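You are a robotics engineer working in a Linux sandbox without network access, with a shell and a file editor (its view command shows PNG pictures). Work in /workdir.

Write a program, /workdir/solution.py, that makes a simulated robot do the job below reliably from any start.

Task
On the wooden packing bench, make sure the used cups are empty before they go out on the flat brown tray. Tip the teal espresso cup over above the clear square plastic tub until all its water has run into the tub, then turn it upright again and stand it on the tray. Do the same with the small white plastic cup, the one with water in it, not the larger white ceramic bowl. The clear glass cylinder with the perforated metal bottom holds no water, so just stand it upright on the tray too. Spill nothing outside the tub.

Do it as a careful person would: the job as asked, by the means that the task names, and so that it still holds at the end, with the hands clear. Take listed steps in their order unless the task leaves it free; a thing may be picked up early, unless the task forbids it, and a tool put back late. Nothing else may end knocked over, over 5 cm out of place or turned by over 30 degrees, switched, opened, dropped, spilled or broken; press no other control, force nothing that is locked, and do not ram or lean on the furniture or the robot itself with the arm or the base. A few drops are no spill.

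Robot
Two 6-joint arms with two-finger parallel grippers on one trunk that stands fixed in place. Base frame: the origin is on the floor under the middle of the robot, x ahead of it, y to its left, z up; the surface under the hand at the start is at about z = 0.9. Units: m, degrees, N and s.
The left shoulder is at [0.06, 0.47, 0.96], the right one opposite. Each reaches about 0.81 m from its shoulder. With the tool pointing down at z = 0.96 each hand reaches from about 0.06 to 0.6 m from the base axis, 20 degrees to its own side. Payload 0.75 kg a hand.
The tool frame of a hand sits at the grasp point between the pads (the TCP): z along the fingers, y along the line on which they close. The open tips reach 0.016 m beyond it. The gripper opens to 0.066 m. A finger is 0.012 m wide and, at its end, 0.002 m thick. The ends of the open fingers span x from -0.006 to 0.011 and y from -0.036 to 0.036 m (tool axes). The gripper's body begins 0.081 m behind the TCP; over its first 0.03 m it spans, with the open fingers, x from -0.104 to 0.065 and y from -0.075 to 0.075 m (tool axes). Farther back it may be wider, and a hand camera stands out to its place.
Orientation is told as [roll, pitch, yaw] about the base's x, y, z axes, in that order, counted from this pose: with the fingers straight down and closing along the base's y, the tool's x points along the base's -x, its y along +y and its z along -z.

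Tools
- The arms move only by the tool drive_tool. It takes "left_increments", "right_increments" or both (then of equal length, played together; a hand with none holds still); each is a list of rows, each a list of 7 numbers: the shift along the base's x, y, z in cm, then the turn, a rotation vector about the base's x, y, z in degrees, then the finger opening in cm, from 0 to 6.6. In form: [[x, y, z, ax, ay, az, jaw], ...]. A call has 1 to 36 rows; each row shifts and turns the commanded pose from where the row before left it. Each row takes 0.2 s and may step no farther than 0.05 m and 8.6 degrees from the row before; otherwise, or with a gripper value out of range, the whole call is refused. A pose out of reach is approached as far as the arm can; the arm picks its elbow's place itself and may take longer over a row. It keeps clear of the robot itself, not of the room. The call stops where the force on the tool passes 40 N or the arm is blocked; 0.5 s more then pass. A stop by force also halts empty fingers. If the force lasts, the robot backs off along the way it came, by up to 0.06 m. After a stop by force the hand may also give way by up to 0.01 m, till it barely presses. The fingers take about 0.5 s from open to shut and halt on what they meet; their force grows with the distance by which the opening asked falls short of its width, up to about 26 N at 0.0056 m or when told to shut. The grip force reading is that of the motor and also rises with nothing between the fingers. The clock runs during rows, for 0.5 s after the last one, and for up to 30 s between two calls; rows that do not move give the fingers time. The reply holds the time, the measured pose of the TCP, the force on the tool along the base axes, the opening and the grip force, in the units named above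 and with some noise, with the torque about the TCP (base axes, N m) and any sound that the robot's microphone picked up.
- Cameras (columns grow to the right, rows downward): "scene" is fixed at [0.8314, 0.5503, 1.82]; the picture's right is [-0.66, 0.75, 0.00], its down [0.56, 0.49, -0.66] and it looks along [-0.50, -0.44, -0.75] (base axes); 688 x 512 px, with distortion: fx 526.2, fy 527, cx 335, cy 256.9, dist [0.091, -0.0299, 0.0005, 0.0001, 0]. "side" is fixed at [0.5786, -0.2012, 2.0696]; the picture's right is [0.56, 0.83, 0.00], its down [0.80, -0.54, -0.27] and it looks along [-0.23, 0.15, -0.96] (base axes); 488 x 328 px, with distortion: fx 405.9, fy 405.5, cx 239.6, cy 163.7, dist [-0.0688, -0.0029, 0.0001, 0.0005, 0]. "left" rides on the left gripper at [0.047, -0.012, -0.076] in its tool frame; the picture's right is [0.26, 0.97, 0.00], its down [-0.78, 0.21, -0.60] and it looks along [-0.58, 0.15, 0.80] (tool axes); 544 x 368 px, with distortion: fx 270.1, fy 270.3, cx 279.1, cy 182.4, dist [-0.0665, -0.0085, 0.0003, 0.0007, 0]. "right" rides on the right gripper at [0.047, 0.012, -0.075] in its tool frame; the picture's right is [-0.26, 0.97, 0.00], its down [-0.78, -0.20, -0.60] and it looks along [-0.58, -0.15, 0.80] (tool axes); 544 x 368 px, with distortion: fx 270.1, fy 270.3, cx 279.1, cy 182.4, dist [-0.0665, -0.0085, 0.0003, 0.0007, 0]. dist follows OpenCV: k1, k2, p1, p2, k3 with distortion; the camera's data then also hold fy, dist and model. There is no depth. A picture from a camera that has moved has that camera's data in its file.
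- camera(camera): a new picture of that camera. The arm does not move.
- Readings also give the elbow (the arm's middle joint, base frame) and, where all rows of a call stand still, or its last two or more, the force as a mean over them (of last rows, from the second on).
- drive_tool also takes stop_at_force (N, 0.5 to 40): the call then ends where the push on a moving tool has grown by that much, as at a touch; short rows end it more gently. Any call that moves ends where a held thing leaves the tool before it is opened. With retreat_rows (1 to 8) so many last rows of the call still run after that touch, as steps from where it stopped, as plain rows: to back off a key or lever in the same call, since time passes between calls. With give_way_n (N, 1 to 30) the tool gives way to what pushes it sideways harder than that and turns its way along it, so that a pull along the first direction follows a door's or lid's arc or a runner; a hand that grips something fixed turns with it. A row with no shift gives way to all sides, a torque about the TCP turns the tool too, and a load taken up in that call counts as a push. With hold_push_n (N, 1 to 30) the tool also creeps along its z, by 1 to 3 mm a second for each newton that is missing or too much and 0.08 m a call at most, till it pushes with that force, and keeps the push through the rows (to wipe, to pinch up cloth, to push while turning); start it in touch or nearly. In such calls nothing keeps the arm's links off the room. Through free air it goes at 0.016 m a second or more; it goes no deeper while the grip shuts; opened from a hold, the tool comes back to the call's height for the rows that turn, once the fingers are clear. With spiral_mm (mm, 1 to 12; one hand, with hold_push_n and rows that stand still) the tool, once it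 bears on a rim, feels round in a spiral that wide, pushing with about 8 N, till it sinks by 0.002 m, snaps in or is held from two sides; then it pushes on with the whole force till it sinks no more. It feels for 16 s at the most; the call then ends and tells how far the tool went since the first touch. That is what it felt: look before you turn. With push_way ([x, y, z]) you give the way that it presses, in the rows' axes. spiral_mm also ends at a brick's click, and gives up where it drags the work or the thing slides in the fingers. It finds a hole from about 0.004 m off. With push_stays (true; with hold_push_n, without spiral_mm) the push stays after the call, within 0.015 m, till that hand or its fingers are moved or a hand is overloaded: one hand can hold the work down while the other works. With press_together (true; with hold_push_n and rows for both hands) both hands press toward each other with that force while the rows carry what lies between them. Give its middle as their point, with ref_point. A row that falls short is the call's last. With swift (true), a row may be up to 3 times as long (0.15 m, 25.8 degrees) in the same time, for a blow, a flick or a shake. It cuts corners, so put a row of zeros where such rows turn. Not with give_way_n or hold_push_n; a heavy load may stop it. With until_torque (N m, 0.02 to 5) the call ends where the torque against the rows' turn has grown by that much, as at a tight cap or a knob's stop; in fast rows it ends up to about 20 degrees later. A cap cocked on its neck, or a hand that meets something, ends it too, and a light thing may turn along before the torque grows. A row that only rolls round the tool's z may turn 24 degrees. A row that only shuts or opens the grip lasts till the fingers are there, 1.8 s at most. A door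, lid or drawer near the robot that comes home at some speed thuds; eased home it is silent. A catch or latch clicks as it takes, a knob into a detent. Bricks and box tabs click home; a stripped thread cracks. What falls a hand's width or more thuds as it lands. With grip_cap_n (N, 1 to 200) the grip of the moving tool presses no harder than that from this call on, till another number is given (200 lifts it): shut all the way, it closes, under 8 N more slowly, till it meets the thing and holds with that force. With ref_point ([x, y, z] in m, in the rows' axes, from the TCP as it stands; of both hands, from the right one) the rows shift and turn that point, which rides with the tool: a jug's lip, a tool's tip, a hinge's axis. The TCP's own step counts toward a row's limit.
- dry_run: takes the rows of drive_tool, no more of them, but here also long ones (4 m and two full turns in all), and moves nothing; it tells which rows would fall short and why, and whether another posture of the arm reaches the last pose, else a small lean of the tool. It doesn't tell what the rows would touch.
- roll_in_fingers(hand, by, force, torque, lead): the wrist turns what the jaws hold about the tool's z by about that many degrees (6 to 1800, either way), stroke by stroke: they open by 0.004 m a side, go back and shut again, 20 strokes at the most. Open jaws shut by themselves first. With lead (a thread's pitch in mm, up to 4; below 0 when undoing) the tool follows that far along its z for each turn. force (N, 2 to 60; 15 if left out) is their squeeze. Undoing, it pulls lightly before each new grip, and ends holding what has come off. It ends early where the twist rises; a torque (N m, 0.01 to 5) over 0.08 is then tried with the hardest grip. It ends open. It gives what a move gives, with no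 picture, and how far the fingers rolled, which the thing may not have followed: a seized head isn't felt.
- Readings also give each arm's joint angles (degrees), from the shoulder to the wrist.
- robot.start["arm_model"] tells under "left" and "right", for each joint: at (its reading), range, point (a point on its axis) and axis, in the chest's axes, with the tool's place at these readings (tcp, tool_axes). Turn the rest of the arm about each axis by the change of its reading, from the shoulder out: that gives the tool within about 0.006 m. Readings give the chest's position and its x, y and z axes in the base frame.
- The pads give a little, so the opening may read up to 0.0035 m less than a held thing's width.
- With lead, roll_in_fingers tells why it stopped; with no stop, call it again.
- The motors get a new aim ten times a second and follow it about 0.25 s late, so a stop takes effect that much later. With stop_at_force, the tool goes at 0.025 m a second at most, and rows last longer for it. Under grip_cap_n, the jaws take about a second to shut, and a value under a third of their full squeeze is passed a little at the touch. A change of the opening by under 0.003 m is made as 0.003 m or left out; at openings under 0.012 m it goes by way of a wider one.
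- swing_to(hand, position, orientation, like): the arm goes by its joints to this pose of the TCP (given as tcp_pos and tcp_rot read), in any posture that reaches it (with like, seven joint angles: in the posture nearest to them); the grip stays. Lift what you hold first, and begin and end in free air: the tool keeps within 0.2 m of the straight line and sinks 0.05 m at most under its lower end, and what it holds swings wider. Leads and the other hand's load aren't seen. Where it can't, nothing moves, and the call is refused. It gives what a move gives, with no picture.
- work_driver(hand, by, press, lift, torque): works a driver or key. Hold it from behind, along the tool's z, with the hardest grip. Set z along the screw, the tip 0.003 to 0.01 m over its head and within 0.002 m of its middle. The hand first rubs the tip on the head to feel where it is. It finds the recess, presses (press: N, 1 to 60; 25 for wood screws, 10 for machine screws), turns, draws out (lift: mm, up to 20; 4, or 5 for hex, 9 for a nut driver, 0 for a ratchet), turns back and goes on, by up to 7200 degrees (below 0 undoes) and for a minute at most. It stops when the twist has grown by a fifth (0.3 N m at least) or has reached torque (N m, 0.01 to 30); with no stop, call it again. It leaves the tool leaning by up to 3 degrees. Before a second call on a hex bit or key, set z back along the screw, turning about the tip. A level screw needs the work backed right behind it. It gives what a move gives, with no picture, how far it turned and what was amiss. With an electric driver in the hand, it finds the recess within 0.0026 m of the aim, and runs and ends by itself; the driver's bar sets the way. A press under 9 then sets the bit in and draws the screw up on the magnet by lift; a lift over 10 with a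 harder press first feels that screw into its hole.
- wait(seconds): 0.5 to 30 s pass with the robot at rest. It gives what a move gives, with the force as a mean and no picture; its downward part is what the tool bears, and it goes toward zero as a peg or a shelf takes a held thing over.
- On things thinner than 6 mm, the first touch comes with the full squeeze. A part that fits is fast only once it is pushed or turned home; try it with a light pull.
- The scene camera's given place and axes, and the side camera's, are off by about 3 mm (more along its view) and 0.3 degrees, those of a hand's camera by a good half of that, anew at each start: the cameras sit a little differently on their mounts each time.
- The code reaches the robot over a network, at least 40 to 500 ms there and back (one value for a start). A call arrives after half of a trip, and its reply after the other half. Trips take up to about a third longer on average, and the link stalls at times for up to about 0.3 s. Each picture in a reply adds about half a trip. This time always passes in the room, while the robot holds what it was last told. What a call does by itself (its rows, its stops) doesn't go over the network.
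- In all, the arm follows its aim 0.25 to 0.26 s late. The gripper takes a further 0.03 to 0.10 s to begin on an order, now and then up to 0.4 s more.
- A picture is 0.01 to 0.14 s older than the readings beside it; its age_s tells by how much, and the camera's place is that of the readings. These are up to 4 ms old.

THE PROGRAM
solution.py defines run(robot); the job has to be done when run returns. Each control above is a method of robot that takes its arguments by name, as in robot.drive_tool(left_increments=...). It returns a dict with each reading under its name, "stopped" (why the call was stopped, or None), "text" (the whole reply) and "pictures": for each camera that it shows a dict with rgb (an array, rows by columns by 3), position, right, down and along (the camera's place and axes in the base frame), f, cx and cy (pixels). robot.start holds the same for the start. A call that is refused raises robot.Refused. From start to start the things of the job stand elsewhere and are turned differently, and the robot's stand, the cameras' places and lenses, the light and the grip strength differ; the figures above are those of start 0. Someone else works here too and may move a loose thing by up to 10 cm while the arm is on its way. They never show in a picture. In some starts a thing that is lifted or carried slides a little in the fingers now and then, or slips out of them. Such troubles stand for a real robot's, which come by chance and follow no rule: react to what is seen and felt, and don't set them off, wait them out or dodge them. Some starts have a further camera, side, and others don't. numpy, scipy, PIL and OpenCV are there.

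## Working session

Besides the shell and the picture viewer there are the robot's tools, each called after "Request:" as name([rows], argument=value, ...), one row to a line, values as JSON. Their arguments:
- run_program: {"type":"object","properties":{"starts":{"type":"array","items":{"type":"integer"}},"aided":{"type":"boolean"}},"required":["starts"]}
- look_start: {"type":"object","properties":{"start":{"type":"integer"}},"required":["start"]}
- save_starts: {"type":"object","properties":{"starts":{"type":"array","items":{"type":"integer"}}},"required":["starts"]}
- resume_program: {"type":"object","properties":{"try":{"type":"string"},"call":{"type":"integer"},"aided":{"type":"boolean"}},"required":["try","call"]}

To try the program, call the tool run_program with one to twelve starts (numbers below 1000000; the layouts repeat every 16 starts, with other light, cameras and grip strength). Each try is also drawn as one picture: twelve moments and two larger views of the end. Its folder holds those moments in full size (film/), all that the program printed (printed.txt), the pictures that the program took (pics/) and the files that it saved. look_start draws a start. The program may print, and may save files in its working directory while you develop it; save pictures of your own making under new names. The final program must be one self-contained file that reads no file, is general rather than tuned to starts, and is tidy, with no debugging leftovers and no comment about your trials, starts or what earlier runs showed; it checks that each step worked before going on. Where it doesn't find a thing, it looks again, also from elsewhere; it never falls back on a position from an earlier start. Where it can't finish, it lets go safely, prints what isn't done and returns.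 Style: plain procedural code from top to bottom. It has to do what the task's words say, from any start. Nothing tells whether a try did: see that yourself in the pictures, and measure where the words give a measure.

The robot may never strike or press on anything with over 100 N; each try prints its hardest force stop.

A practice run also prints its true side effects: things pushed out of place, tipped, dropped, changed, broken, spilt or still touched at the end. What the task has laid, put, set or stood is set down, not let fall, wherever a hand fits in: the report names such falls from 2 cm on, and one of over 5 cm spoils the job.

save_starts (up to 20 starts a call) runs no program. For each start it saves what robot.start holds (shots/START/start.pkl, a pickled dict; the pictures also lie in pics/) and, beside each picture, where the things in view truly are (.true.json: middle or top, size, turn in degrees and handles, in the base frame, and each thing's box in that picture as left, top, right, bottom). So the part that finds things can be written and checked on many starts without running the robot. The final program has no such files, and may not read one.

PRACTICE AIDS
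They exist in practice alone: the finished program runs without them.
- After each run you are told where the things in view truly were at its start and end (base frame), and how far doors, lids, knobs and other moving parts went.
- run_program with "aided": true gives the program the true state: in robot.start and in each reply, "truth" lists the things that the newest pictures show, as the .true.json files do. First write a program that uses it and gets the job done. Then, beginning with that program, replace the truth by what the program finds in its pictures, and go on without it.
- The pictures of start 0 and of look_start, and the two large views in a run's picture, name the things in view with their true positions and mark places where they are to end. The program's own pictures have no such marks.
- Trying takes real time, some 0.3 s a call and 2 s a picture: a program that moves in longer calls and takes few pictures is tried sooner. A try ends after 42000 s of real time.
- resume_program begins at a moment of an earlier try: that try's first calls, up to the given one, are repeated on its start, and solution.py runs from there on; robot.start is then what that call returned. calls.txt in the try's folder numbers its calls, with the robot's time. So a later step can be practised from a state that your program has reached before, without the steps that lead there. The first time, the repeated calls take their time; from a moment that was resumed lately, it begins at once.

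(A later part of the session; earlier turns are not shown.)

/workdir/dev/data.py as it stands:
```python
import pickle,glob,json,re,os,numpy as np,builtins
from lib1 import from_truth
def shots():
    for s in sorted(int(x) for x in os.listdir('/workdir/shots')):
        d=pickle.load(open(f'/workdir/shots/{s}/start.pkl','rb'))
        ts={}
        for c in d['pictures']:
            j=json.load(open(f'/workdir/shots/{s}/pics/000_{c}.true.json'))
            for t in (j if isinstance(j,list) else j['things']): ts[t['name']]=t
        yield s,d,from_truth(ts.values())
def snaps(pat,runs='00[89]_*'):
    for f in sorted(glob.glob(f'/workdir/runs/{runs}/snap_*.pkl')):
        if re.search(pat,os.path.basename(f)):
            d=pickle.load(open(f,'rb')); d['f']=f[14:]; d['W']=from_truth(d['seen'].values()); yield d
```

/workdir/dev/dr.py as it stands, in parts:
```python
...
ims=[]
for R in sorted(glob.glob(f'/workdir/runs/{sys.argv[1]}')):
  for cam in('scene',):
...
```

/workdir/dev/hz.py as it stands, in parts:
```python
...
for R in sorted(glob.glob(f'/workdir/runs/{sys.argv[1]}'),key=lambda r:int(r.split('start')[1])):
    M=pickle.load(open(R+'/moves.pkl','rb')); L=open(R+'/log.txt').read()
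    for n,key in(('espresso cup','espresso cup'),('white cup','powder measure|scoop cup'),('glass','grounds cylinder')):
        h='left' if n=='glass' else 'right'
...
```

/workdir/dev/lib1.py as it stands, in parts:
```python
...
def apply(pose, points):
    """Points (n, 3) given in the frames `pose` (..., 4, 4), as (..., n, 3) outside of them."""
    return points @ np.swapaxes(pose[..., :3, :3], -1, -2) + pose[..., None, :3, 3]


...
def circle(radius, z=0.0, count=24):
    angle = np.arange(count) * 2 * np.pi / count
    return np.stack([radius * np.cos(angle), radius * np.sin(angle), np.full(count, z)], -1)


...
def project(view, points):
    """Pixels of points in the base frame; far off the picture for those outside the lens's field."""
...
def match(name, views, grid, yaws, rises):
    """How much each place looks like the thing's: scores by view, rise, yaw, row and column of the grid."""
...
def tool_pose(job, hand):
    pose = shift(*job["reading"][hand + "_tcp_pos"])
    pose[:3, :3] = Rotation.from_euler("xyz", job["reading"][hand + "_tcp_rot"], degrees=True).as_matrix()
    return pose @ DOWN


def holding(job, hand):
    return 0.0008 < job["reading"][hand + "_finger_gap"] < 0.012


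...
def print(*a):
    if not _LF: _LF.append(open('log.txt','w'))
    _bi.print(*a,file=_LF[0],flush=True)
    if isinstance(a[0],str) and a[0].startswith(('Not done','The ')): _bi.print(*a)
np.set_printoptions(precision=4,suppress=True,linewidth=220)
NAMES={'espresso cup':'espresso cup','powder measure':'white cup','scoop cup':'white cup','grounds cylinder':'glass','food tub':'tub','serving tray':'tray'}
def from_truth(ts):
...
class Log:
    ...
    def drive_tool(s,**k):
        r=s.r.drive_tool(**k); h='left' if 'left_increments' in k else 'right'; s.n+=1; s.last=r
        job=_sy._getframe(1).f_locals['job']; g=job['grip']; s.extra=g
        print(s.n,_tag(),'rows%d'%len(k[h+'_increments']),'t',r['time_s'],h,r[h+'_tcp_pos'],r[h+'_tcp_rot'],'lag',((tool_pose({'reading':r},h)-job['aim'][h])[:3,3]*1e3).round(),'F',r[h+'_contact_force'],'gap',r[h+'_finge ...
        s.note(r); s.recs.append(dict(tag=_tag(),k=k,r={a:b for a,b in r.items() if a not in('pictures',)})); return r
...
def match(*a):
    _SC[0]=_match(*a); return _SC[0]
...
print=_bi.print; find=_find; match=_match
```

```bash
cd /workdir/dev; cut -c1-235 ../runs/016_start23/log.txt | head -90
```

```text
   find tray 2 0.21 top [1.99 2.4 ] (array([0.427, 0.216, 0.9  ]), 0) ('err', array([-3., -4., -0.]), 0)
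   find tub 2 0.21 top [2.44 2.46] (array([ 0.439, -0.07 ,  0.9  ]), 0) ('err', array([ 0., -3.,  0.]), -88)
   find espresso cup 4 0.21 top [2.07 1.64 0.38 1.65] (array([ 0.331, -0.271,  0.956]), -20) ('err', array([0., 1., 0.]), 0)
   find white cup 4 0.21 top [1.57 1.54 0.62 0.99] (array([ 0.485, -0.233,  0.945]), 0) ('err', array([-2., -4.,  0.]), -68)
   find glass 4 0.21 top [1.87 1.8  1.72 0.33] (array([0.408, 0.454, 0.985]), 0) ('err', array([-1., -6.,  0.]), 154)
1 esp-closein rows13 t 5.1 right [0.2825, -0.3004, 1.0072] [-11.4, -44.1, 77.7] lag [-1. -2.  5.] F [-0.4, -3.5, 6.9] gap 0.034 [16.3, -35.2, 0.0, 143.0, 44.2, 46.3, -80.9]  
   find espresso cup hand 0.035 top [1.89] (array([ 0.328, -0.278,  0.965]), -15) ('err', array([-2., -7.,  9.]), 5)
   find tub 2 0.13 top [2.39 2.48] (array([ 0.439, -0.072,  0.9  ]), 0) ('err', array([ 0., -5.,  0.]), -88)
5 esp-closein rows8 t 8.0 right [0.3023, -0.2653, 0.9686] [-11.4, -44.2, 78.1] lag [-1.  0.  4.] F [-2.4, -3.9, 7.5] gap 0.0057 [24.4, -24.0, 0.0, 143.9, 52.8, 33.0, -87.8]  
      truth espresso cup [0.342, -0.273, 0.931] -18.0 5 [0.898, 0.964]
6 esp-pour rows11 t 10.8 right [0.3994, -0.0861, 1.0981] [-9.2, -43.7, 117.0] lag [ 0. -3. -6.] F [-16.2, -12.2, -9.2] gap 0.0046 [33.7, 17.7, 0.0, 69.8, 42.3, 78.1, -83.4]  
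      truth espresso cup [0.438, -0.069, 1.05] 17.0 4 [1.019, 1.081]
   find tub 2 0.13 top [1.65 1.79] (array([ 0.438, -0.07 ,  0.9  ]), 0) ('err', array([-1., -3., -0.]), -88)
9 esp-pour rows25 t 15.4 right [0.409, -0.1063, 1.0047] [5.6, 23.3, -178.3] lag [ -2.   4. -60.] F [-3.3, -5.6, -2.5] gap 0.0 [54.7, 22.1, 0.0, 73.3, -22.7, 75.8, -122.0] stopped in row 17 (right hand): the held thing left the tool; th
      truth espresso cup [0.475, -0.089, 0.932] 58.0 0 [0.904, 0.96]
      truth tub [0.44, -0.07, 0.947] 88.0 0 [0.9, 0.995]
10 esp-letgo-withdraw rows8 t 17.8 right [0.3922, -0.1032, 1.0972] [5.6, 23.1, -178.5] lag [ 1. -1.  1.] F [-9.6, -16.7, -12.7] gap 0.034 [56.6, 22.0, 0.0, 55.7, -22.2, 93.1, -126.8]  
   find espresso cup 3 0.13 top [1.05 1.48 2.07] None 
14 esp-search rows22 t 23.2 right [0.3104, -0.5985, 1.1349] [-0.5, 1.2, 45.0] lag [0. 1. 5.] F [-9.6, 5.4, -11.5] gap 0.034 [-26.2, -13.3, 0.0, 90.0, -1.3, 103.2, -71.6]  
   find espresso cup 3 0.13 top [1.47 1.5  0.08] None 
18 esp-search rows11 t 26.3 right [0.3262, -0.3321, 1.1366] [-0.8, 1.4, 34.4] lag [-4. -2.  7.] F [-11.6, -6.9, -8.6] gap 0.034 [28.1, -8.8, 0.0, 85.2, -1.0, 105.0, -6.6]  
   find espresso cup 3 0.13 top [1.46 1.49 0.52] None 
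22 esp-search rows15 t 30.3 right [0.3304, -0.2518, 1.1365] [-1.7, 0.7, -45.7] lag [ 0. -2.  7.] F [-10.9, -8.9, -10.8] gap 0.034 [38.6, 0.8, 0.0, 74.3, 0.6, 106.7, 84.4]  
   find espresso cup 3 0.13 top [0.72 1.49 0.49] None 
26 whi-closein rows14 t 34.3 right [0.4398, -0.2308, 1.008] [-0.4, -28.9, 44.2] lag [-2.  1. 10.] F [0.5, 1.3, 7.2] gap 0.034 [29.2, 1.0, 0.0, 103.7, 9.2, 47.6, -19.5]  
   find white cup hand 0.035 top [1.59] (array([ 0.482, -0.228,  0.948]), 0) ('err', array([-5.,  1.,  3.]), -68)
   find tub 2 0.13 top [2.11 2.3 ] None 
30 whi-closein rows9 t 37.5 right [0.4637, -0.2054, 0.9553] [-0.4, -28.9, 44.0] lag [ 1. -2. 10.] F [0.3, -0.5, 8.4] gap 0.0016 [30.8, 10.0, 0.0, 102.5, 9.3, 39.6, -18.8]  
      truth white cup [0.483, -0.224, 0.923] 67.0 0 [0.9, 0.945]
31 whi-closein rows7 t 40.0 right [0.4635, -0.2033, 0.9466] [-0.6, -29.2, 44.6] lag [1. 0. 2.] F [0.6, 0.0, 7.4] gap 0.0019 [31.0, 10.8, 0.0, 103.4, 9.8, 37.7, -19.8]  
      truth white cup [0.481, -0.222, 0.923] 68.0 0 [0.9, 0.945]
32 whi-pour rows10 t 42.6 right [0.4284, -0.0445, 1.083] [-1.0, -28.2, 27.7] lag [ 1. -1. -7.] F [-14.5, -19.8, -11.4] gap 0.0016 [53.6, 25.4, 0.0, 54.2, -13.3, 75.4, 26.6]  
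      truth white cup [0.443, -0.068, 1.059] 49.0 6 [1.032, 1.085]
   find tub 2 0.13 top [0.84 1.38] None 
   find tub 2 0.13 top [0.84 1.38] None 
35 whi-pour-search rows20 t 47.6 right [0.3111, -0.5961, 1.123] [-1.4, -27.8, -49.0] lag [ 1.  4. -7.] F [-1.6, 2.7, -7.2] gap 0.0016 [-15.2, -29.3, 0.0, 109.9, -16.6, 77.1, 34.6]  
      truth white cup [0.29, -0.617, 1.095] -27.0 6 [1.068, 1.121]
   find tub 2 0.13 top [2.19 2.31] None 
38 whi-pour-search rows12 t 51.0 right [0.3274, -0.3328, 1.1263] [-0.7, -28.4, 4.9] lag [-3. -3. -4.] F [-8.3, -6.8, -9.3] gap 0.0016 [37.3, -26.2, 0.0, 107.3, -15.9, 75.4, 33.3]  
      truth white cup [0.334, -0.362, 1.097] 28.0 7 [1.07, 1.124]
   find tub 2 0.13 top [2.19 2.31] None 
41 whi-pour-search rows8 t 53.5 right [0.3293, -0.252, 1.1266] [-0.9, -28.3, 16.9] lag [-1. -2. -3.] F [-7.4, -9.1, -8.9] gap 0.0016 [47.4, -17.8, 0.0, 100.4, -15.4, 73.5, 32.0]  
      truth white cup [0.342, -0.279, 1.097] 40.0 7 [1.07, 1.123]
   find tub 2 0.13 top [1.23 2.29] None 
44 whi-pour rows8 t 56.1 right [0.4313, -0.0432, 1.0847] [-0.8, -28.4, 27.0] lag [ 4. -0. -5.] F [-15.6, -21.8, -12.1] gap 0.0016 [53.5, 26.2, 0.0, 52.6, -13.3, 76.1, 27.0]  
      truth white cup [0.447, -0.067, 1.05] 49.0 7 [1.023, 1.077]
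   find tub 2 0.13 top [0.85 1.35] None 
   find tub 2 0.13 top [0.85 1.35] None 
47 whi-pour-search rows20 t 60.3 right [0.366, -0.3542, 1.106] [-1.5, -28.5, -15.4] lag [ 56. 246. -24.] F [2.7, 1.2, 4.6] gap 0.0 [34.1, -18.6, 0.0, 105.1, -23.0, 76.4, 51.9] stopped in row 13 (right hand): the held thing left the too
      truth white cup [0.476, -0.166, 0.925] -111.0 61 [0.878, 0.973]
      truth white cup [0.476, -0.169, 0.925] -93.0 61 [0.878, 0.973]
      truth white cup [0.476, -0.17, 0.925] -89.0 61 [0.878, 0.973]
   find tub 2 0.13 top [2.05 2.07] None 
50 whi-pour-search rows7 t 62.6 right [0.3322, -0.3287, 1.1227] [-2.6, -27.7, -8.5] lag [ 2.  1. -7.] F [3.0, 1.1, -8.5] gap 0.0 [42.0, -21.1, 0.0, 103.8, -23.0, 81.7, 51.3]  
   find tub 2 0.13 top [2.12 2.09] None 
53 whi-pour-search rows8 t 65.2 right [0.3291, -0.2533, 1.1302] [-1.4, -28.5, 2.4] lag [-1. -3.  0.] F [-7.5, -9.6, -9.0] gap 0.0 [51.4, -14.8, 0.0, 97.0, -22.3, 80.0, 49.7]  
   find tub 2 0.13 top [1.21 2.09] None 
56 whi-pour rows8 t 67.8 right [0.4273, -0.0465, 1.0855] [0.0, -29.5, 27.8] lag [-0. -3. -5.] F [-13.8, -19.6, -9.2] gap 0.0 [53.4, 23.5, 0.0, 57.4, -12.9, 72.6, 26.5]  
57 whi-letgo-withdraw rows8 t 70.2 right [0.4089, -0.0547, 1.1753] [0.4, -29.7, 27.7] lag [ 1. -1. -4.] F [-15.7, -23.0, -20.3] gap 0.034 [54.6, 27.9, 0.0, 31.7, -12.6, 93.3, 23.0]  
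   find white cup 3 0.13 top [0.71 0.85 0.51] None 
61 whi-search rows17 t 74.5 right [0.3109, -0.5964, 1.1305] [1.0, -0.7, 44.5] lag [1. 4. 1.] F [-9.3, 6.4, -11.1] gap 0.034 [-27.4, -13.0, 0.0, 90.6, 0.9, 103.2, -71.7]  
   find white cup 3 0.13 top [0.74 0.8  0.24] None 
65 whi-search rows11 t 77.7 right [0.3278, -0.3337, 1.1322] [0.6, 0.2, 34.6] lag [-2. -4.  2.] F [-10.7, -6.7, -9.2] gap 0.034 [26.6, -9.6, 0.0, 86.8, 0.5, 103.1, -7.9]  
   find white cup 3 0.13 top [0.74 0.81 0.38] None 
69 whi-search rows15 t 81.7 right [0.3305, -0.2531, 1.1316] [-0.3, -0.5, -45.3] lag [ 1. -3.  2.] F [-5.9, -7.5, -4.4] gap 0.034 [39.0, -0.7, 0.0, 77.1, -0.5, 103.8, 84.2]  
   find white cup 3 0.13 top [0.53 0.8  0.75] None 
73 gla-gohome rows8 t 84.3 right [0.3065, -0.4707, 1.1557] [0.6, 0.9, -0.5] lag [ 6. -1. -3.] F [11.3, 0.3, 5.2] gap 0.034 [-0.7, -17.9, 0.0, 90.2, 0.6, 108.7, 0.0]  
74 gla-closein rows6 t 86.1 left [0.3998, 0.4222, 1.0443] [-0.2, -10.3, -0.1] lag [0. 2. 4.] F [0.7, 0.6, 7.3] gap 0.0421 [8.8, -9.6, 0.0, 104.4, -1.4, 75.1, 8.9]  
   find glass hand 0.035 top [1.45] (array([0.403, 0.457, 0.979]), 0) ('err', array([-6., -3., -6.]), 154)
76 gla-closein rows9 t 89.1 left [0.4045, 0.4234, 0.9734] [0.3, -10.5, -0.2] lag [-1.  0.  3.] F [0.5, 0.6, 8.2] gap 0.0022 [8.7, -6.1, 0.0, 114.5, -2.1, 61.3, 9.4]  
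      truth glass [0.403, 0.456, 0.944] -145.0 2 [0.9, 0.988]
77 gla-stand rows8 t 91.3 left [0.3697, 0.2805, 1.0069] [0.1, -9.7, -26.1] lag [-2.  3. -2.] F [-6.3, 5.1, -0.4] gap 0.0022 [32.1, -4.5, 0.0, 106.0, -1.2, 68.9, 6.3]  
      truth glass [0.383, 0.309, 0.977] -171.0 1 [0.933, 1.021]
   find tray 2 0.13 top [1.72 2.24] (array([0.429, 0.217, 0.9  ]), 0) ('err', array([-1., -3.,  0.]), 0)
80 gla-stand-setdown-withdraw rows14 t 95.1 left [0.3652, 0.2812, 1.0533] [0.3, -8.3, -26.3] lag [  1.  -0. -13.] F [0.9, -2.5, -8.6] gap 0.0421 [32.4, -5.5, 0.0, 98.0, -1.1, 79.3, 6.2]  
      truth glass [0.384, 0.308, 0.946] -171.0 0 [0.904, 0.989]
   find glass hand 0.035 top [1.12] (array([0.381, 0.315, 0.979]), -26) ('err', array([ -3.,   7., -10.]), 145)
82 gohome rows7 t 97.3 left [0.3053, 0.4699, 1.1517] [-0.1, 1.1, -0.1] lag [ 5.  0. -6.] F [1.7, -0.7, -7.1] gap 0.0421 [-0.1, -18.3, 0.0, 91.2, 0.1, 108.2, -0.2]  
   find tray 2 0.13 top [2.05 2.36] (array([0.429, 0.216, 0.9  ]), 0) ('err', array([-1., -4.,  0.]), 0)
   find glass 2 0.03 top [1.9  1.72] (array([0.385, 0.307, 0.985]), 0) ('err', array([ 1., -1., -4.]), 171)
85 esp-closein rows23 t 102.9 right [0.3727, -0.1177, 1.0486] [-15.8, 23.5, 164.0] lag [-2. -2. -2.] F [-10.4, -12.9, -5.0] gap 0.034 [55.1, 6.4, 0.0, 88.6, -18.1, 62.7, -107.1]  
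   find espresso cup hand 0.035 top [1.12] None 
   find espresso cup 3 0.13 top [1.04 1.53 1.09] None 
89 esp-closein-search rows20 t 108.1 right [0.3104, -0.5996, 1.1295] [0.9, -0.3, 45.1] lag [ 0.  0. -0.] F [-10.7, 6.2, -12.0] gap 0.034 [-27.7, -12.9, 0.0, 90.7, 0.5, 102.9, -72.8]  
   find espresso cup 3 0.13 top [1.5  1.51 0.09] None 
93 esp-closein-search rows11 t 111.3 right [0.3268, -0.3312, 1.127] [0.7, 0.4, 34.9] lag [-3. -1. -3.] F [-11.1, -6.2, -9.2] gap 0.034 [27.1, -9.6, 0.0, 87.9, 0.6, 102.3, -7.7]  
   find espresso cup 3 0.13 top [1.5  1.49 0.35] None 
97 esp-closein-search rows15 t 115.3 right [0.3294, -0.253, 1.1299] [-0.4, -0.6, -44.9] lag [-1. -3. -0.] F [-10.7, -11.2, -12.0] gap 0.034 [39.2, -0.9, 0.0, 77.6, -0.6, 103.6, 83.9]  
   find espresso cup 3 0.13 top [0.89 1.51 0.29] None 
101 esp-closein rows19 t 118.5 right [0.3603, -0.1582, 1.1275] [16.8, 12.3, -121.3] lag [-19. -62.  64.] F [-10.1, -14.4, -8.8] gap 0.034 [53.2, 5.9, 0.0, 72.1, -15.5, 88.2, 174.8]  ['right hand out of reach, approached as far as the a
```

```bash
cd /workdir/dev; cut -c1-200 ../runs/016_start113/log.txt | head -40
```

```text
side hidden
   find tray 1 0.21 top [2.58] (array([0.485, 0.015, 0.9  ]), 0) ('err', array([ 5., -5.,  0.]), 0)
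   find tub 1 0.21 top [1.82] (array([ 0.549, -0.27 ,  0.9  ]), 0) ('err', array([ 3., -5.,  0.]), -90)
   find espresso cup 3 0.21 top [1.48 0.7  1.22] (array([ 0.515, -0.49 ,  0.956]), -80) ('err', array([ 4., -7.,  0.]), 0)
   find white cup 3 0.21 top [0.78 0.88 0.67] None 
1 search rows11 t 4.4 left [0.3067, 0.5994, 1.1298] [-0.8, -0.5, -45.0] lag [-3. -1. -0.] F [-8.8, -6.3, -7.0] gap 0.066 [-28.2, -13.5, 0.0, 91.2, 0.7, 103.0, -73.1]  
   find white cup 3 0.21 top [0.78 0.83 0.67] None 
5 search rows11 t 8.0 right [0.3071, -0.5993, 1.1299] [1.0, -0.3, 44.7] lag [-3.  1. -0.] F [-10.1, 6.7, -9.7] gap 0.066 [-28.0, -13.3, 0.0, 91.0, 0.6, 103.1, -72.7]  
   find white cup 3 0.21 top [0.77 0.79 0.8 ] None 
9 search rows11 t 11.7 left [0.3267, 0.3313, 1.129] [-0.2, 0.3, -35.2] lag [-3.  1. -1.] F [-10.6, 7.3, -7.9] gap 0.066 [27.4, -9.6, 0.0, 87.4, 0.1, 102.6, -7.8]  
   find white cup 3 0.21 top [0.78 0.66 0.73] None 
13 search rows11 t 15.3 right [0.3267, -0.3304, 1.1294] [0.3, 0.3, 35.1] lag [-3. -0. -1.] F [-10.2, -6.5, -11.3] gap 0.066 [27.4, -9.5, 0.0, 87.3, 0.3, 102.6, -7.6]  
   find white cup 3 0.21 top [0.79 0.62 0.63] None 
17 search rows15 t 19.8 left [0.3297, 0.2511, 1.1291] [0.4, -0.6, 45.0] lag [-0.  1. -1.] F [-9.5, 8.9, -10.6] gap 0.066 [39.5, -0.6, 0.0, 77.5, -0.7, 103.4, 84.3]  
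   find white cup 3 0.21 top [0.78 0.85 0.69] None 
21 search rows15 t 24.3 right [0.3296, -0.2514, 1.1295] [-0.9, -0.6, -44.7] lag [-0. -1. -0.] F [-10.1, -9.5, -12.3] gap 0.066 [39.4, -0.3, 0.0, 77.0, -0.6, 104.2, 83.9]  
   find white cup 3 0.21 top [0.81 0.87 0.78] None 
The white cup was not found.
   find glass 3 0.21 top [1.83 1.9  0.41] (array([0.458, 0.374, 0.985]), 0) ('err', array([-2.,  0., -0.]), -91)
25 esp-gohome rows8 t 27.5 left [0.305, 0.4666, 1.1553] [0.3, 0.9, 0.3] lag [ 5. -4. -3.] F [10.6, -1.4, 4.7] gap 0.066 [1.0, -18.2, 0.0, 90.5, -0.3, 108.7, 1.2]  
26 esp-closein rows9 t 30.0 right [0.4875, -0.4502, 1.0114] [-9.1, -29.9, -0.5] lag [-1.  2.  3.] F [3.2, 0.9, 7.5] gap 0.034 [9.0, -2.8, 0.0, 108.3, -18.6, 48.0, 21.1]  
   find espresso cup hand 0.035 top [1.86] (array([ 0.508, -0.48 ,  0.962]), -130) ('err', array([-3.,  3.,  6.]), -50)
28 esp-closein rows8 t 32.6 right [0.4993, -0.5254, 1.0101] [10.0, -29.5, 29.8] lag [-5.  1. -5.] F [-14.9, 6.3, -4.7] gap 0.034 [-19.7, 8.5, 0.0, 94.3, 31.2, 68.4, -61.7]  
   find espresso cup hand 0.035 top [1.12] (array([ 0.505, -0.492,  0.965]), -80) ('err', array([ -6., -10.,   9.]), 0)
30 esp-closein rows8 t 35.2 right [0.4783, -0.4551, 1.0111] [-9.3, -28.9, -0.2] lag [-0. -1. -7.] F [12.9, 0.6, 4.2] gap 0.034 [8.4, -4.2, 0.0, 109.6, -17.9, 48.7, 19.7]  
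   find espresso cup hand 0.035 top [1.39] (array([ 0.505, -0.477,  0.962]), -160) ('err', array([-6.,  5.,  6.]), -80)
32 esp-closein rows6 t 37.4 right [0.4772, -0.5143, 1.0165] [9.1, -30.1, 0.6] lag [-2.  1.  2.] F [2.7, 0.5, 6.8] gap 0.034 [-13.5, -4.1, 0.0, 108.9, 21.0, 49.9, -26.6]  
   find espresso cup hand 0.035 top [1.1] (array([ 0.508, -0.485,  0.959]), -75) ('err', array([-3., -2.,  3.]), 5)
34 esp-closein rows5 t 39.4 right [0.4757, -0.4496, 1.012] [-9.0, -29.8, 4.6] lag [-2. -0.  0.] F [4.8, -0.2, 6.9] gap 0.034 [7.9, -5.6, 0.0, 111.3, -14.9, 46.0, 13.4]  
   find espresso cup hand 0.035 top [1.52] (array([ 0.503, -0.477,  0.965]), -150) ('err', array([-8.,  5.,  9.]), -70)
36 esp-closein rows6 t 41.5 right [0.4805, -0.5178, 1.0158] [9.1, -29.8, 10.3] lag [-3.  2. -2.] F [-7.4, 3.2, -1.3] gap 0.034 [-16.3, -1.2, 0.0, 105.5, 26.0, 55.4, -40.2]  
   find espresso cup hand 0.035 top [0.83] None 
   find espresso cup 2 0.13 top [1.52 0.81] (array([ 0.514, -0.49 ,  0.956]), -130) ('err', array([ 4., -7.,  0.]), -50)
39 esp-closein rows6 t 44.0 right [0.513, -0.5358, 1.0047] [10.1, -29.3, 37.3] lag [-4.  0. -4.] F [-15.4, 7.6, -5.3] gap 0.034 [-20.9, 14.3, 0.0, 87.2, 31.4, 74.1, -68.5]  
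   find espresso cup hand 0.035 top [0.87] (array([ 0.507, -0.492,  0.962]), -80) ('err', array([ -4., -10.,   6.]), 0)
41 esp-closein rows6 t 46.2 right [0.4621, -0.4785, 1.0066] [-7.9, -28.9, 36.9] lag [-1. -1. -8.] F [15.6, -4.5, 1.9] gap 0.034 [-8.1, -6.6, 0.0, 113.1, 18.7, 48.4, -52.4]  
   find espresso cup hand 0.035 top [1.01] (array([ 0.504, -0.485,  0.965]), -75) ('err', array([-6., -2.,  9.]), 5)
   find tub 1 0.13 top [1.84] (array([ 0.549, -0.27 ,  0.9  ]), 0) ('err', array([ 3., -5.,  0.]), -90)
44 esp-closein rows9 t 49.7 right [0.4909, -0.4607, 0.9648] [-9.1, -30.0, 36.9] lag [-1. -1.  3.] F [-4.2, -0.1, 3.2] gap 0.0045 [-4.2, 0.2, 0.0, 114.2, 19.3, 38.1, -51.0]  
      truth espresso cup [0.511, -0.495, 0.93] -82.0 4 [0.899, 0.961]
```

View /workdir/runs/016_start23/film.png

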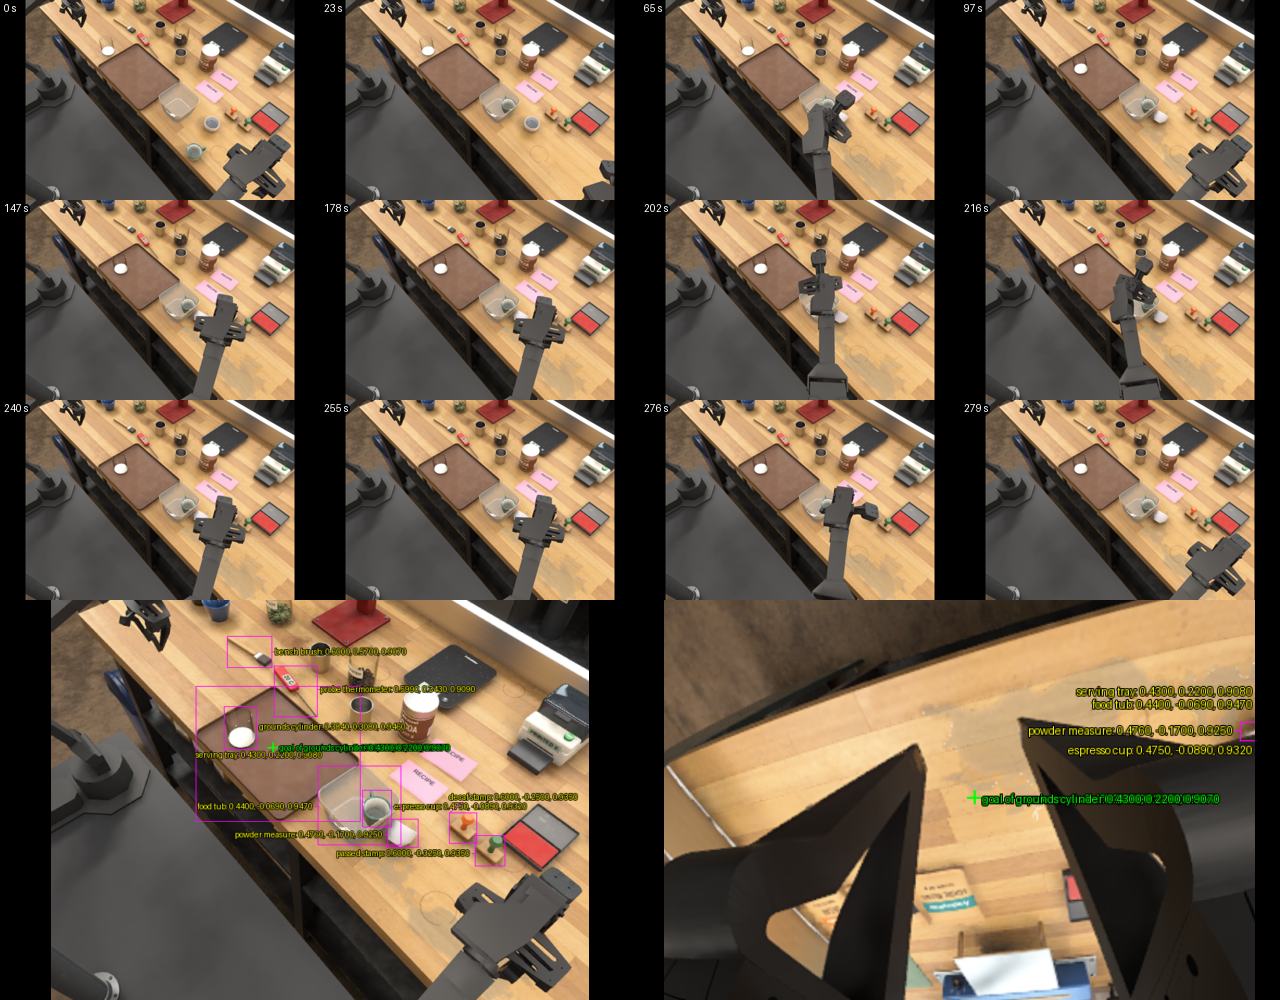

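```bash
cd /workdir/dev; cat > sl.py <<'E'
# how the held vessel shifts in the hand from call to call: true rim middle in the read tool frame
from data import *
from lib1 import *
import sys
KEY={'esp':'espresso cup','whi':'powder measure|scoop cup','gla':'grounds cylinder'}
for R in sorted(glob.glob(f'/workdir/runs/{sys.argv[1]}'),key=lambda r:(int(r.split('start')[1]),r)):
    if not os.path.exists(R+'/moves.pkl'): continue
    M=pickle.load(open(R+'/moves.pkl','rb')); line={}
    for m in M:
        h='left' if 'left_increments' in m['k'] else 'right'; r=m['r']; n=m['tag'][:3]
        if n not in KEY: continue
        g=r[h+'_finger_gap']
        if g>.012: continue
        t=[t for t in r.get('truth') or [] if re.match(KEY[n],t['name'])]
        T=tool_pose({'reading':r},h); s=f"g{g*1e3:.1f}"
        if t: s+=f"/dz{(T[2,3]-t[0]['centre'][2])*1e3:.0f}/t{t[0]['tilt']}" if t[0]['tilt']<45 else f"/T{t[0]['tilt']}"
        line.setdefault(n,[]).append(s+('!' if r['stopped'] else ''))
    print(os.path.basename(R).replace('_start',':'),' | '.join(n[0]+' '+' '.join(v[:6]) for n,v in line.items()))
E
python3 sl.py '01[456]*'; for r in ../runs/0*_start23; do echo $r; cat $r/log.txt $r/printed.txt 2>/dev/null | grep -E 'gap 0.00|truth' | sed -E 's/F \[[^]]*\]//; s/\[[-0-9., ]{38,}\]//' | cut -c1-170 | head -32; done | head -75
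```

```text
016:6 e g5.1/dz19/t6 g5.1/dz26/t4 g4.8/T111 g4.8/dz25/t2 | w g3.0/dz29/t0 g2.8/dz31/t2 g2.8/T115 g2.8/dz28/t4 | g g2.3/dz31/t2 g2.3/dz29/t1
016:7 e g5.5/dz28/t9 g5.5/dz34/t7 g5.5/T113 g5.3/dz28/t10 | w g5.3/dz18/t3 g5.1/dz14/t5 g4.8/T107 g4.6/dz20/t3 | g g4.4/dz28/t4 g4.4/dz29/t4
016:10 e g4.0/dz30/t7 g4.0/dz25/t4 g3.8/T109 g3.8/dz27/t5 | w g4.9/dz18/t3 g4.9/dz14/t4 g4.9/T110 g4.9/dz19/t3 | g g2.3/dz33/t2 g2.3/dz34/t2
016:12 e g6.2/dz27/t3 g0.0/dz72/t0! g5.5/dz28/t2 g5.5/dz24/t3 g5.5/T110 g4.7/dz24/t5 | w g6.6/dz15/t1 g5.9/dz15/t3 g5.9/T111 g5.9/dz14/t3 | g g0.0/dz31/t0 g2.7/dz26/t7 g2.7/dz28/t6
016:18 e g7.2/dz17/t4 g6.5/dz30/t1 g6.0/T111 g6.0/dz28/t5 | w g6.0/dz13/t7 g6.0/dz7/t7 g6.0/T108 g6.0/dz16/t6 | g g3.1/dz38/t1 g2.9/dz38/t2
016:23 e g5.7/dz38/t5 g4.6/dz48/t4 g0.0/dz73/t0! | w g1.6/dz32/t0 g1.9/dz24/t0 g1.6/dz24/t6 g1.6/dz28/t6 g1.6/dz29/t7 g1.6/dz30/t7 | g g2.2/dz29/t2 g2.2/dz30/t1
014:96 e g5.0/dz20/t8 g4.3/dz26/t6 g4.2/T103 g3.7/dz26/t7 | w g5.8/dz18/t1 g5.8/dz19/t2 g5.8/T107 g5.8/dz20/t2 | g g2.2/dz31/t3 g2.2/dz31/t2
014:97 e g5.8/dz31/t0 g5.8/dz32/t2 g5.8/T107 g5.4/dz32/t0 | w g4.1/dz19/t4 g3.7/dz20/t4 g3.7/T104 g3.7/dz21/t2 | g g2.4/dz30/t2 g2.4/dz30/t2
014:98 e g7.0/dz18/t3 g6.6/dz30/t4 g6.6/T110 g6.5/dz28/t3 | w g4.4/dz13/t1 g3.9/dz21/t4 g3.7/T111 g3.7/dz18/t4 | g g4.1/dz39/t0 g3.7/dz42/t4
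014:99 e g3.7/dz33/t2 g3.6/dz32/t3 g3.5/T103 g3.5/dz35/t1 | w g3.6/dz17/t4 g3.5/dz16/t5 g3.5/T103 g2.0/dz20/t7 | g g2.2/dz30/t0 g2.2/dz43/t1
014:100 e g7.6/dz15/t6 g6.0/dz18/t11 g6.0/T95 g5.6/dz13/t19 | w g5.8/dz4/t3 g5.6/dz6/t1 g5.6/T104 g5.6/dz5/t2 | g g4.4/dz26/t5 g4.4/dz26/t4
014:101 e g3.6/dz30/t4 g4.0/dz28/t4 g3.6/T102 g3.6/dz28/t4 | w g4.7/dz16/t7 g4.3/dz19/t3 g4.3/T104 g4.3/dz18/t4 | g g4.3/dz30/t2 g4.3/dz30/t3
014:102 e g5.9/dz22/t1 g5.9/dz29/t4 g5.9/T110 g5.9/dz28/t3 | w g3.0/dz23/t1 g2.0/dz27/t5 g2.0/T111 g1.7/dz23/t7 | g g2.3/dz30/t4 g2.3/dz29/t3
014:103 e g5.7/dz38/t4 g5.7/dz42/t3 g5.6/T103 g5.6/dz37/t5 | w g6.2/dz17/t2 g5.7/dz15/t5 g5.5/T102 g3.4/dz24/t14 | g g2.5/dz29/t1 g2.4/dz29/t1
014:104 e g6.2/dz28/t4 g6.2/dz30/t4 g6.2/T107 g6.2/dz31/t0 | w g6.8/dz16/t1 g5.9/dz13/t7 g5.3/T97 g5.3/dz19/t10 | g g4.0/dz36/t0 g4.0/dz37/t2
014:105 e g7.0/dz20/t2 g6.7/dz23/t0 g6.7/T104 g6.7/dz18/t3 | w g7.6/dz7/t3 g6.7/dz9/t6 g6.7/T103 g6.5/dz5/t6 | g g3.0/dz30/t2 g3.0/dz30/t2
014:106 e g3.6/dz32/t6 g3.6/dz35/t5 g3.4/T103 g3.4/dz34/t3 | w g4.7/dz14/t3 g4.7/dz12/t4 g4.7/T103 g4.7/dz18/t3 | g g2.1/dz33/t2 g2.1/dz33/t2
014:107 e g5.6/dz26/t4 g5.2/dz33/t1 g5.2/T106 g5.0/dz27/t4 | w g10.6/dz6/t4 g4.0/dz16/t2 g4.0/dz11/t4 g3.8/T103 g3.8/dz15/t2 | g g2.8/dz28/t4 g2.8/dz28/t4
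015:108 e g5.2/dz19/t10 g5.2/dz14/t10 g5.2/T98 g5.2/dz15/t10 g6.7/dz15/t4 g6.7/dz19/t3 | w g5.9/dz17/t0 g5.6/dz17/t3 g5.2/T106 g5.2/dz16/t3
015:109 e g4.9/dz34/t1 g4.9/dz32/t5 g4.9/T106 g4.9/dz35/t1 g5.9/dz27/t3 g5.9/dz24/t4 | w g4.9/dz24/t0 g4.6/dz23/t3 g4.6/T107 g4.6/dz25/t3
015:110 e g5.0/dz23/t3 g5.0/dz22/t6 g5.0/T105 g4.9/dz25/t5 g5.0/dz18/t9 g4.9/dz15/t11 | w g5.8/dz20/t5 g5.2/dz22/t5 g5.0/T102 g5.0/dz25/t7
015:111 e g6.5/dz22/t5 g6.2/dz21/t7 g6.0/T100 g4.9/dz25/t11 g5.7/dz22/t4 g5.7/dz22/t3 | w g4.4/dz28/t1 g4.2/dz30/t4 g2.9/T107 g2.6/dz31/t7
016:112 e g5.7/dz28/t6 g4.7/dz22/t11 g4.2/T102 g3.6/dz30/t11 | w g5.3/dz22/t2 g5.3/dz23/t3 g5.3/T112 g5.3/dz22/t3 | g g4.0/dz30/t3 g4.0/dz30/t2
016:113 e g4.5/dz35/t4 g4.5/dz37/t2 g4.5/T110 g3.5/dz37/t5 | g g2.5/dz30/t1 g2.5/dz29/t1
016:124 e g6.2/dz27/t3 g5.6/dz24/t5 g5.6/T108 g5.6/dz23/t7 | w g4.2/dz18/t3 g3.6/dz20/t5 g3.4/T112 g2.8/dz20/t6 | g g4.5/dz28/t6 g4.5/dz29/t7
016:125 e g4.1/dz32/t1 g4.1/dz29/t4 g3.7/T110 g3.7/dz31/t2 g3.7/dz30/t2 | w g5.4/dz23/t0 g5.4/dz20/t2 g5.4/T112 g5.4/dz22/t1 | g g4.1/dz32/t4 g3.7/dz32/t3
016:126 e g5.3/dz22/t3 g4.7/dz22/t6 g4.7/T109 g4.7/dz25/t5 | w g5.7/dz20/t3 g4.2/dz17/t17 g4.2/T97 g4.0/dz19/t16 | g g2.5/dz26/t3 g2.5/dz27/t3
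016:127 e g6.3/dz27/t4 g6.2/dz28/t3 g6.0/T110 g6.0/dz32/t2 | w g5.3/dz23/t0 g4.8/dz26/t4 g4.8/T114 g4.8/dz26/t6 | g g2.6/dz42/t0 g2.3/dz43/t3
../runs/009_start23
41 at rows1 t 51.5 left [0.4031, 0.4264, 0.9832] [0.0, -30.3, -4.2]  gap 0.0032 33.0   
      truth glass [0.406, 0.458, 0.945] -150.0 3 [0.899, 0.99]
43 gcarry rows13 t 54.8 left [0.4419, 0.1681, 1.0398] [0.5, -29.9, -7.5]  gap 0.003 33.6   
      truth glass [0.446, 0.197, 1.001] -153.0 2 [0.957, 1.045]
45 g0 rows13 t 58.1 left [0.4835, 0.2011, 1.0288] [-17.6, 9.4, 40.3]  gap 0.003 33.3   
      truth glass [0.451, 0.197, 0.989] -107.0 41 [0.93, 1.047]
47 g44 rows9 t 60.6 left [0.4849, 0.231, 1.0425] [-33.7, 37.3, 51.6]  gap 0.003 33.3   
      truth glass [0.451, 0.2, 1.014] -78.0 72 [0.964, 1.064]
49 g76 rows8 t 63.0 left [0.4828, 0.2436, 1.0722] [-66.9, 61.4, 35.0]  gap 0.003 33.0   
      truth glass [0.452, 0.198, 1.063] 62.0 103 [1.015, 1.11]
51 g108 rows25 t 68.7 left [0.4462, 0.1667, 1.027] [1.4, -28.1, -7.7]  gap 0.0027 32.7   
      truth glass [0.452, 0.195, 0.988] -154.0 4 [0.942, 1.033]
53 gtray rows8 t 71.0 left [0.3629, 0.2816, 0.998] [0.4, -28.6, -26.6]  gap 0.0027 32.9   
      truth glass [0.379, 0.308, 0.958] -173.0 4 [0.912, 1.003]
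56 gabove rows6 t 73.0 left [0.3628, 0.2799, 0.9879] [0.0, -30.5, -26.5]  gap 0.0027 33.0   
      truth glass [0.379, 0.306, 0.949] -173.0 4 [0.904, 0.994]
      truth glass [0.381, 0.306, 0.946] -175.0 0 [0.904, 0.989]
../runs/012_start23
../runs/013_start23
13 espat rows1 t 8.9 right [0.3018, -0.2624, 0.9566] [-11.2, -45.3, 78.0]  gap 0.0078 33.0   
      truth espresso cup [0.338, -0.272, 0.933] -17.0 9 [0.896, 0.969]
14 espat rows14 t 12.3 right [0.3975, -0.0809, 1.0545] [-9.7, -44.4, 111.9]  gap 0.0057 32.8   
      truth espresso cup [0.434, -0.064, 1.026] 24.0 10 [0.989, 1.063]
18 tubhover rows14 t 16.1 right [0.4077, -0.0975, 0.9941] [-3.7, -2.4, 158.4]  gap 0.0057 32.9   
      truth espresso cup [0.437, -0.067, 0.971] 75.0 35 [0.929, 1.014]
22 tublow rows20 t 21.0 right [0.4098, -0.1022, 0.9927] [0.6, 28.3, -179.8]  gap 0.0057 32.8   
      truth espresso cup [0.435, -0.062, 0.98] 94.0 66 [0.934, 1.026]
26 espmid rows14 t 24.9 right [0.4116, -0.1045, 1.0344] [9.2, 60.2, -172.0]  gap 0.0057 33.3   
      truth espresso cup [0.437, -0.059, 1.038] 90.0 98 [0.994, 1.081]
27 espmid rows3 t 26.1 right [0.4113, -0.1045, 1.0346] [9.3, 60.3, -171.8]  gap 0.0057 33.0   
31 espend rows22 t 31.4 right [0.3995, -0.0753, 1.0601] [-7.5, -43.9, 111.1]  gap 0.0057 33.1   
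      truth espresso cup [0.435, -0.058, 1.031] 24.0 8 [0.995, 1.066]
32 espend rows12 t 34.4 right [0.4368, 0.1053, 0.9886] [-11.0, -44.4, 54.2]  gap 0.0057 33.0   
      truth espresso cup [0.471, 0.083, 0.969] -36.0 14 [0.928, 1.009]
36 traabove rows7 t 36.8 right [0.4377, 0.1073, 0.9578] [-11.9, -45.3, 55.6]  gap 0.0057 33.1   
      truth espresso cup [0.472, 0.086, 0.939] -35.0 15 [0.898, 0.98]
      truth espresso cup [0.473, 0.087, 0.938] -23.0 13 [0.899, 0.976]
      truth espresso cup [0.477, 0.092, 0.932] -18.0 0 [0.904, 0.96]
      truth white cup [0.506, -0.227, 0.923] 63.0 0 [0.9, 0.945]
      truth white cup [0.526, -0.224, 0.923] 59.0 0 [0.9, 0.945]
      truth white cup [0.562, -0.202, 0.923] 22.0 2 [0.899, 0.947]
      truth white cup [0.565, -0.202, 0.923] 4.0 1 [0.9, 0.946]
      truth white cup [0.564, -0.201, 0.923] -5.0 0 [0.9, 0.945]
      truth white cup [0.585, -0.195, 0.923] -16.0 0 [0.9, 0.945]
      truth white cup [0.607, -0.19, 0.923] -24.0 0 [0.9, 0.945]
      truth glass [0.488, 0.45, 0.942] -153.0 0 [0.9, 0.985]
129 glaat rows1 t 96.1 left [0.484, 0.4163, 0.9838] [0.2, -10.3, -3.9]  gap 0.0022 33.4 [7.6, 7.8, 0.0, 95.4, -0.9, 66.6, 3.9]  
      truth glass [0.485, 0.448, 0.943] -149.0 1 [0.9, 0.987]
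130 glaat rows11 t 98.9 left [0.364, 0.281, 1.0102] [0.0, -8.3, -26.3]  gap 0.0022 32.7   
      truth glass [0.377, 0.31, 0.969] -171.0 2 [0.925, 1.013]
134 traabove rows7 t 101.2 left [0.3637, 0.2804, 0.9879] [-0.2, -10.6, -26.4]  gap 0.0022 32.8   
../runs/016_start23
5 esp-closein rows8 t 8.0 right [0.3023, -0.2653, 0.9686] [-11.4, -44.2, 78.1] lag [-1.  0.  4.]  gap 0.0057   
      truth espresso cup [0.342, -0.273, 0.931] -18.0 5 [0.898, 0.964]
6 esp-pour rows11 t 10.8 right [0.3994, -0.0861, 1.0981] [-9.2, -43.7, 117.0] lag [ 0. -3. -6.]  gap 0.0046   
      truth espresso cup [0.438, -0.069, 1.05] 17.0 4 [1.019, 1.081]
      truth espresso cup [0.475, -0.089, 0.932] 58.0 0 [0.904, 0.96]
      truth tub [0.44, -0.07, 0.947] 88.0 0 [0.9, 0.995]
30 whi-closein rows9 t 37.5 right [0.4637, -0.2054, 0.9553] [-0.4, -28.9, 44.0] lag [ 1. -2. 10.]  gap 0.0016   
      truth white cup [0.483, -0.224, 0.923] 67.0 0 [0.9, 0.945]
31 whi-closein rows7 t 40.0 right [0.4635, -0.2033, 0.9466] [-0.6, -29.2, 44.6] lag [1. 0. 2.]  gap 0.0019   
      truth white cup [0.481, -0.222, 0.923] 68.0 0 [0.9, 0.945]
32 whi-pour rows10 t 42.6 right [0.4284, -0.0445, 1.083] [-1.0, -28.2, 27.7] lag [ 1. -1. -7.]  gap 0.0016   
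      truth white cup [0.443, -0.068, 1.059] 49.0 6 [1.032, 1.085]
35 whi-pour-search rows20 t 47.6 right [0.3111, -0.5961, 1.123] [-1.4, -27.8, -49.0] lag [ 1.  4. -7.]  gap 0.0016   
      truth white cup [0.29, -0.617, 1.095] -27.0 6 [1.068, 1.121]
38 whi-pour-search rows12 t 51.0 right [0.3274, -0.3328, 1.1263] [-0.7, -28.4, 4.9] lag [-3. -3. -4.]  gap 0.0016   
      truth white cup [0.334, -0.362, 1.097] 28.0 7 [1.07, 1.124]
41 whi-pour-search rows8 t 53.5 right [0.3293, -0.252, 1.1266] [-0.9, -28.3, 16.9] lag [-1. -2. -3.]  gap 0.0016   
      truth white cup [0.342, -0.279, 1.097] 40.0 7 [1.07, 1.123]
44 whi-pour rows8 t 56.1 right [0.4313, -0.0432, 1.0847] [-0.8, -28.4, 27.0] lag [ 4. -0. -5.]  gap 0.0016   
      truth white cup [0.447, -0.067, 1.05] 49.0 7 [1.023, 1.077]
      truth white cup [0.476, -0.166, 0.925] -111.0 61 [0.878, 0.973]
      truth white cup [0.476, -0.169, 0.925] -93.0 61 [0.878, 0.973]
```

```bash
cd /workdir/dev; python3 - <<'E'
from data import *
from lib1 import *
ims=[]
for R,p in (('016_start23','right_esp-closein'),('016_start23','right_whi-closein'),('014_start100','right_whi-closein'),('016_start113','right_esp-closein'),('016_start113','right_search'),('016_start113','scene_search')):
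    ds=list(snaps(p+r'\.pkl',R)); d=ds[0]; im=d['pic']['rgb'][...,::-1].copy()
    if d['cam']=='right':
        T=tool_pose({'reading':d['r']},'right'); g=d['r']['right_finger_gap']
        for s in (-1,1):
            for x in (-.006,0,.006):
                u,v=project(d['pic'],apply(T,np.array([[x,s*g/2,.016]]))[0]); cv2.circle(im,(int(u),int(v)),1,(0,255,0),-1)
        im=im[::-1,::-1]
    else:
        u,v=project(d['pic'],d['W']['white cup'][:3,3]); im=cv2.resize(cv2.getRectSubPix(im,(136,92),(float(u),float(v))),(544,368),interpolation=cv2.INTER_CUBIC)
    ims.append(cv2.resize(im,None,fx=1.15,fy=1.15))
cv2.imwrite('m1.png',np.vstack([np.hstack(ims[:3]),np.hstack(ims[3:])]))
E
```

```text
(no output)
```

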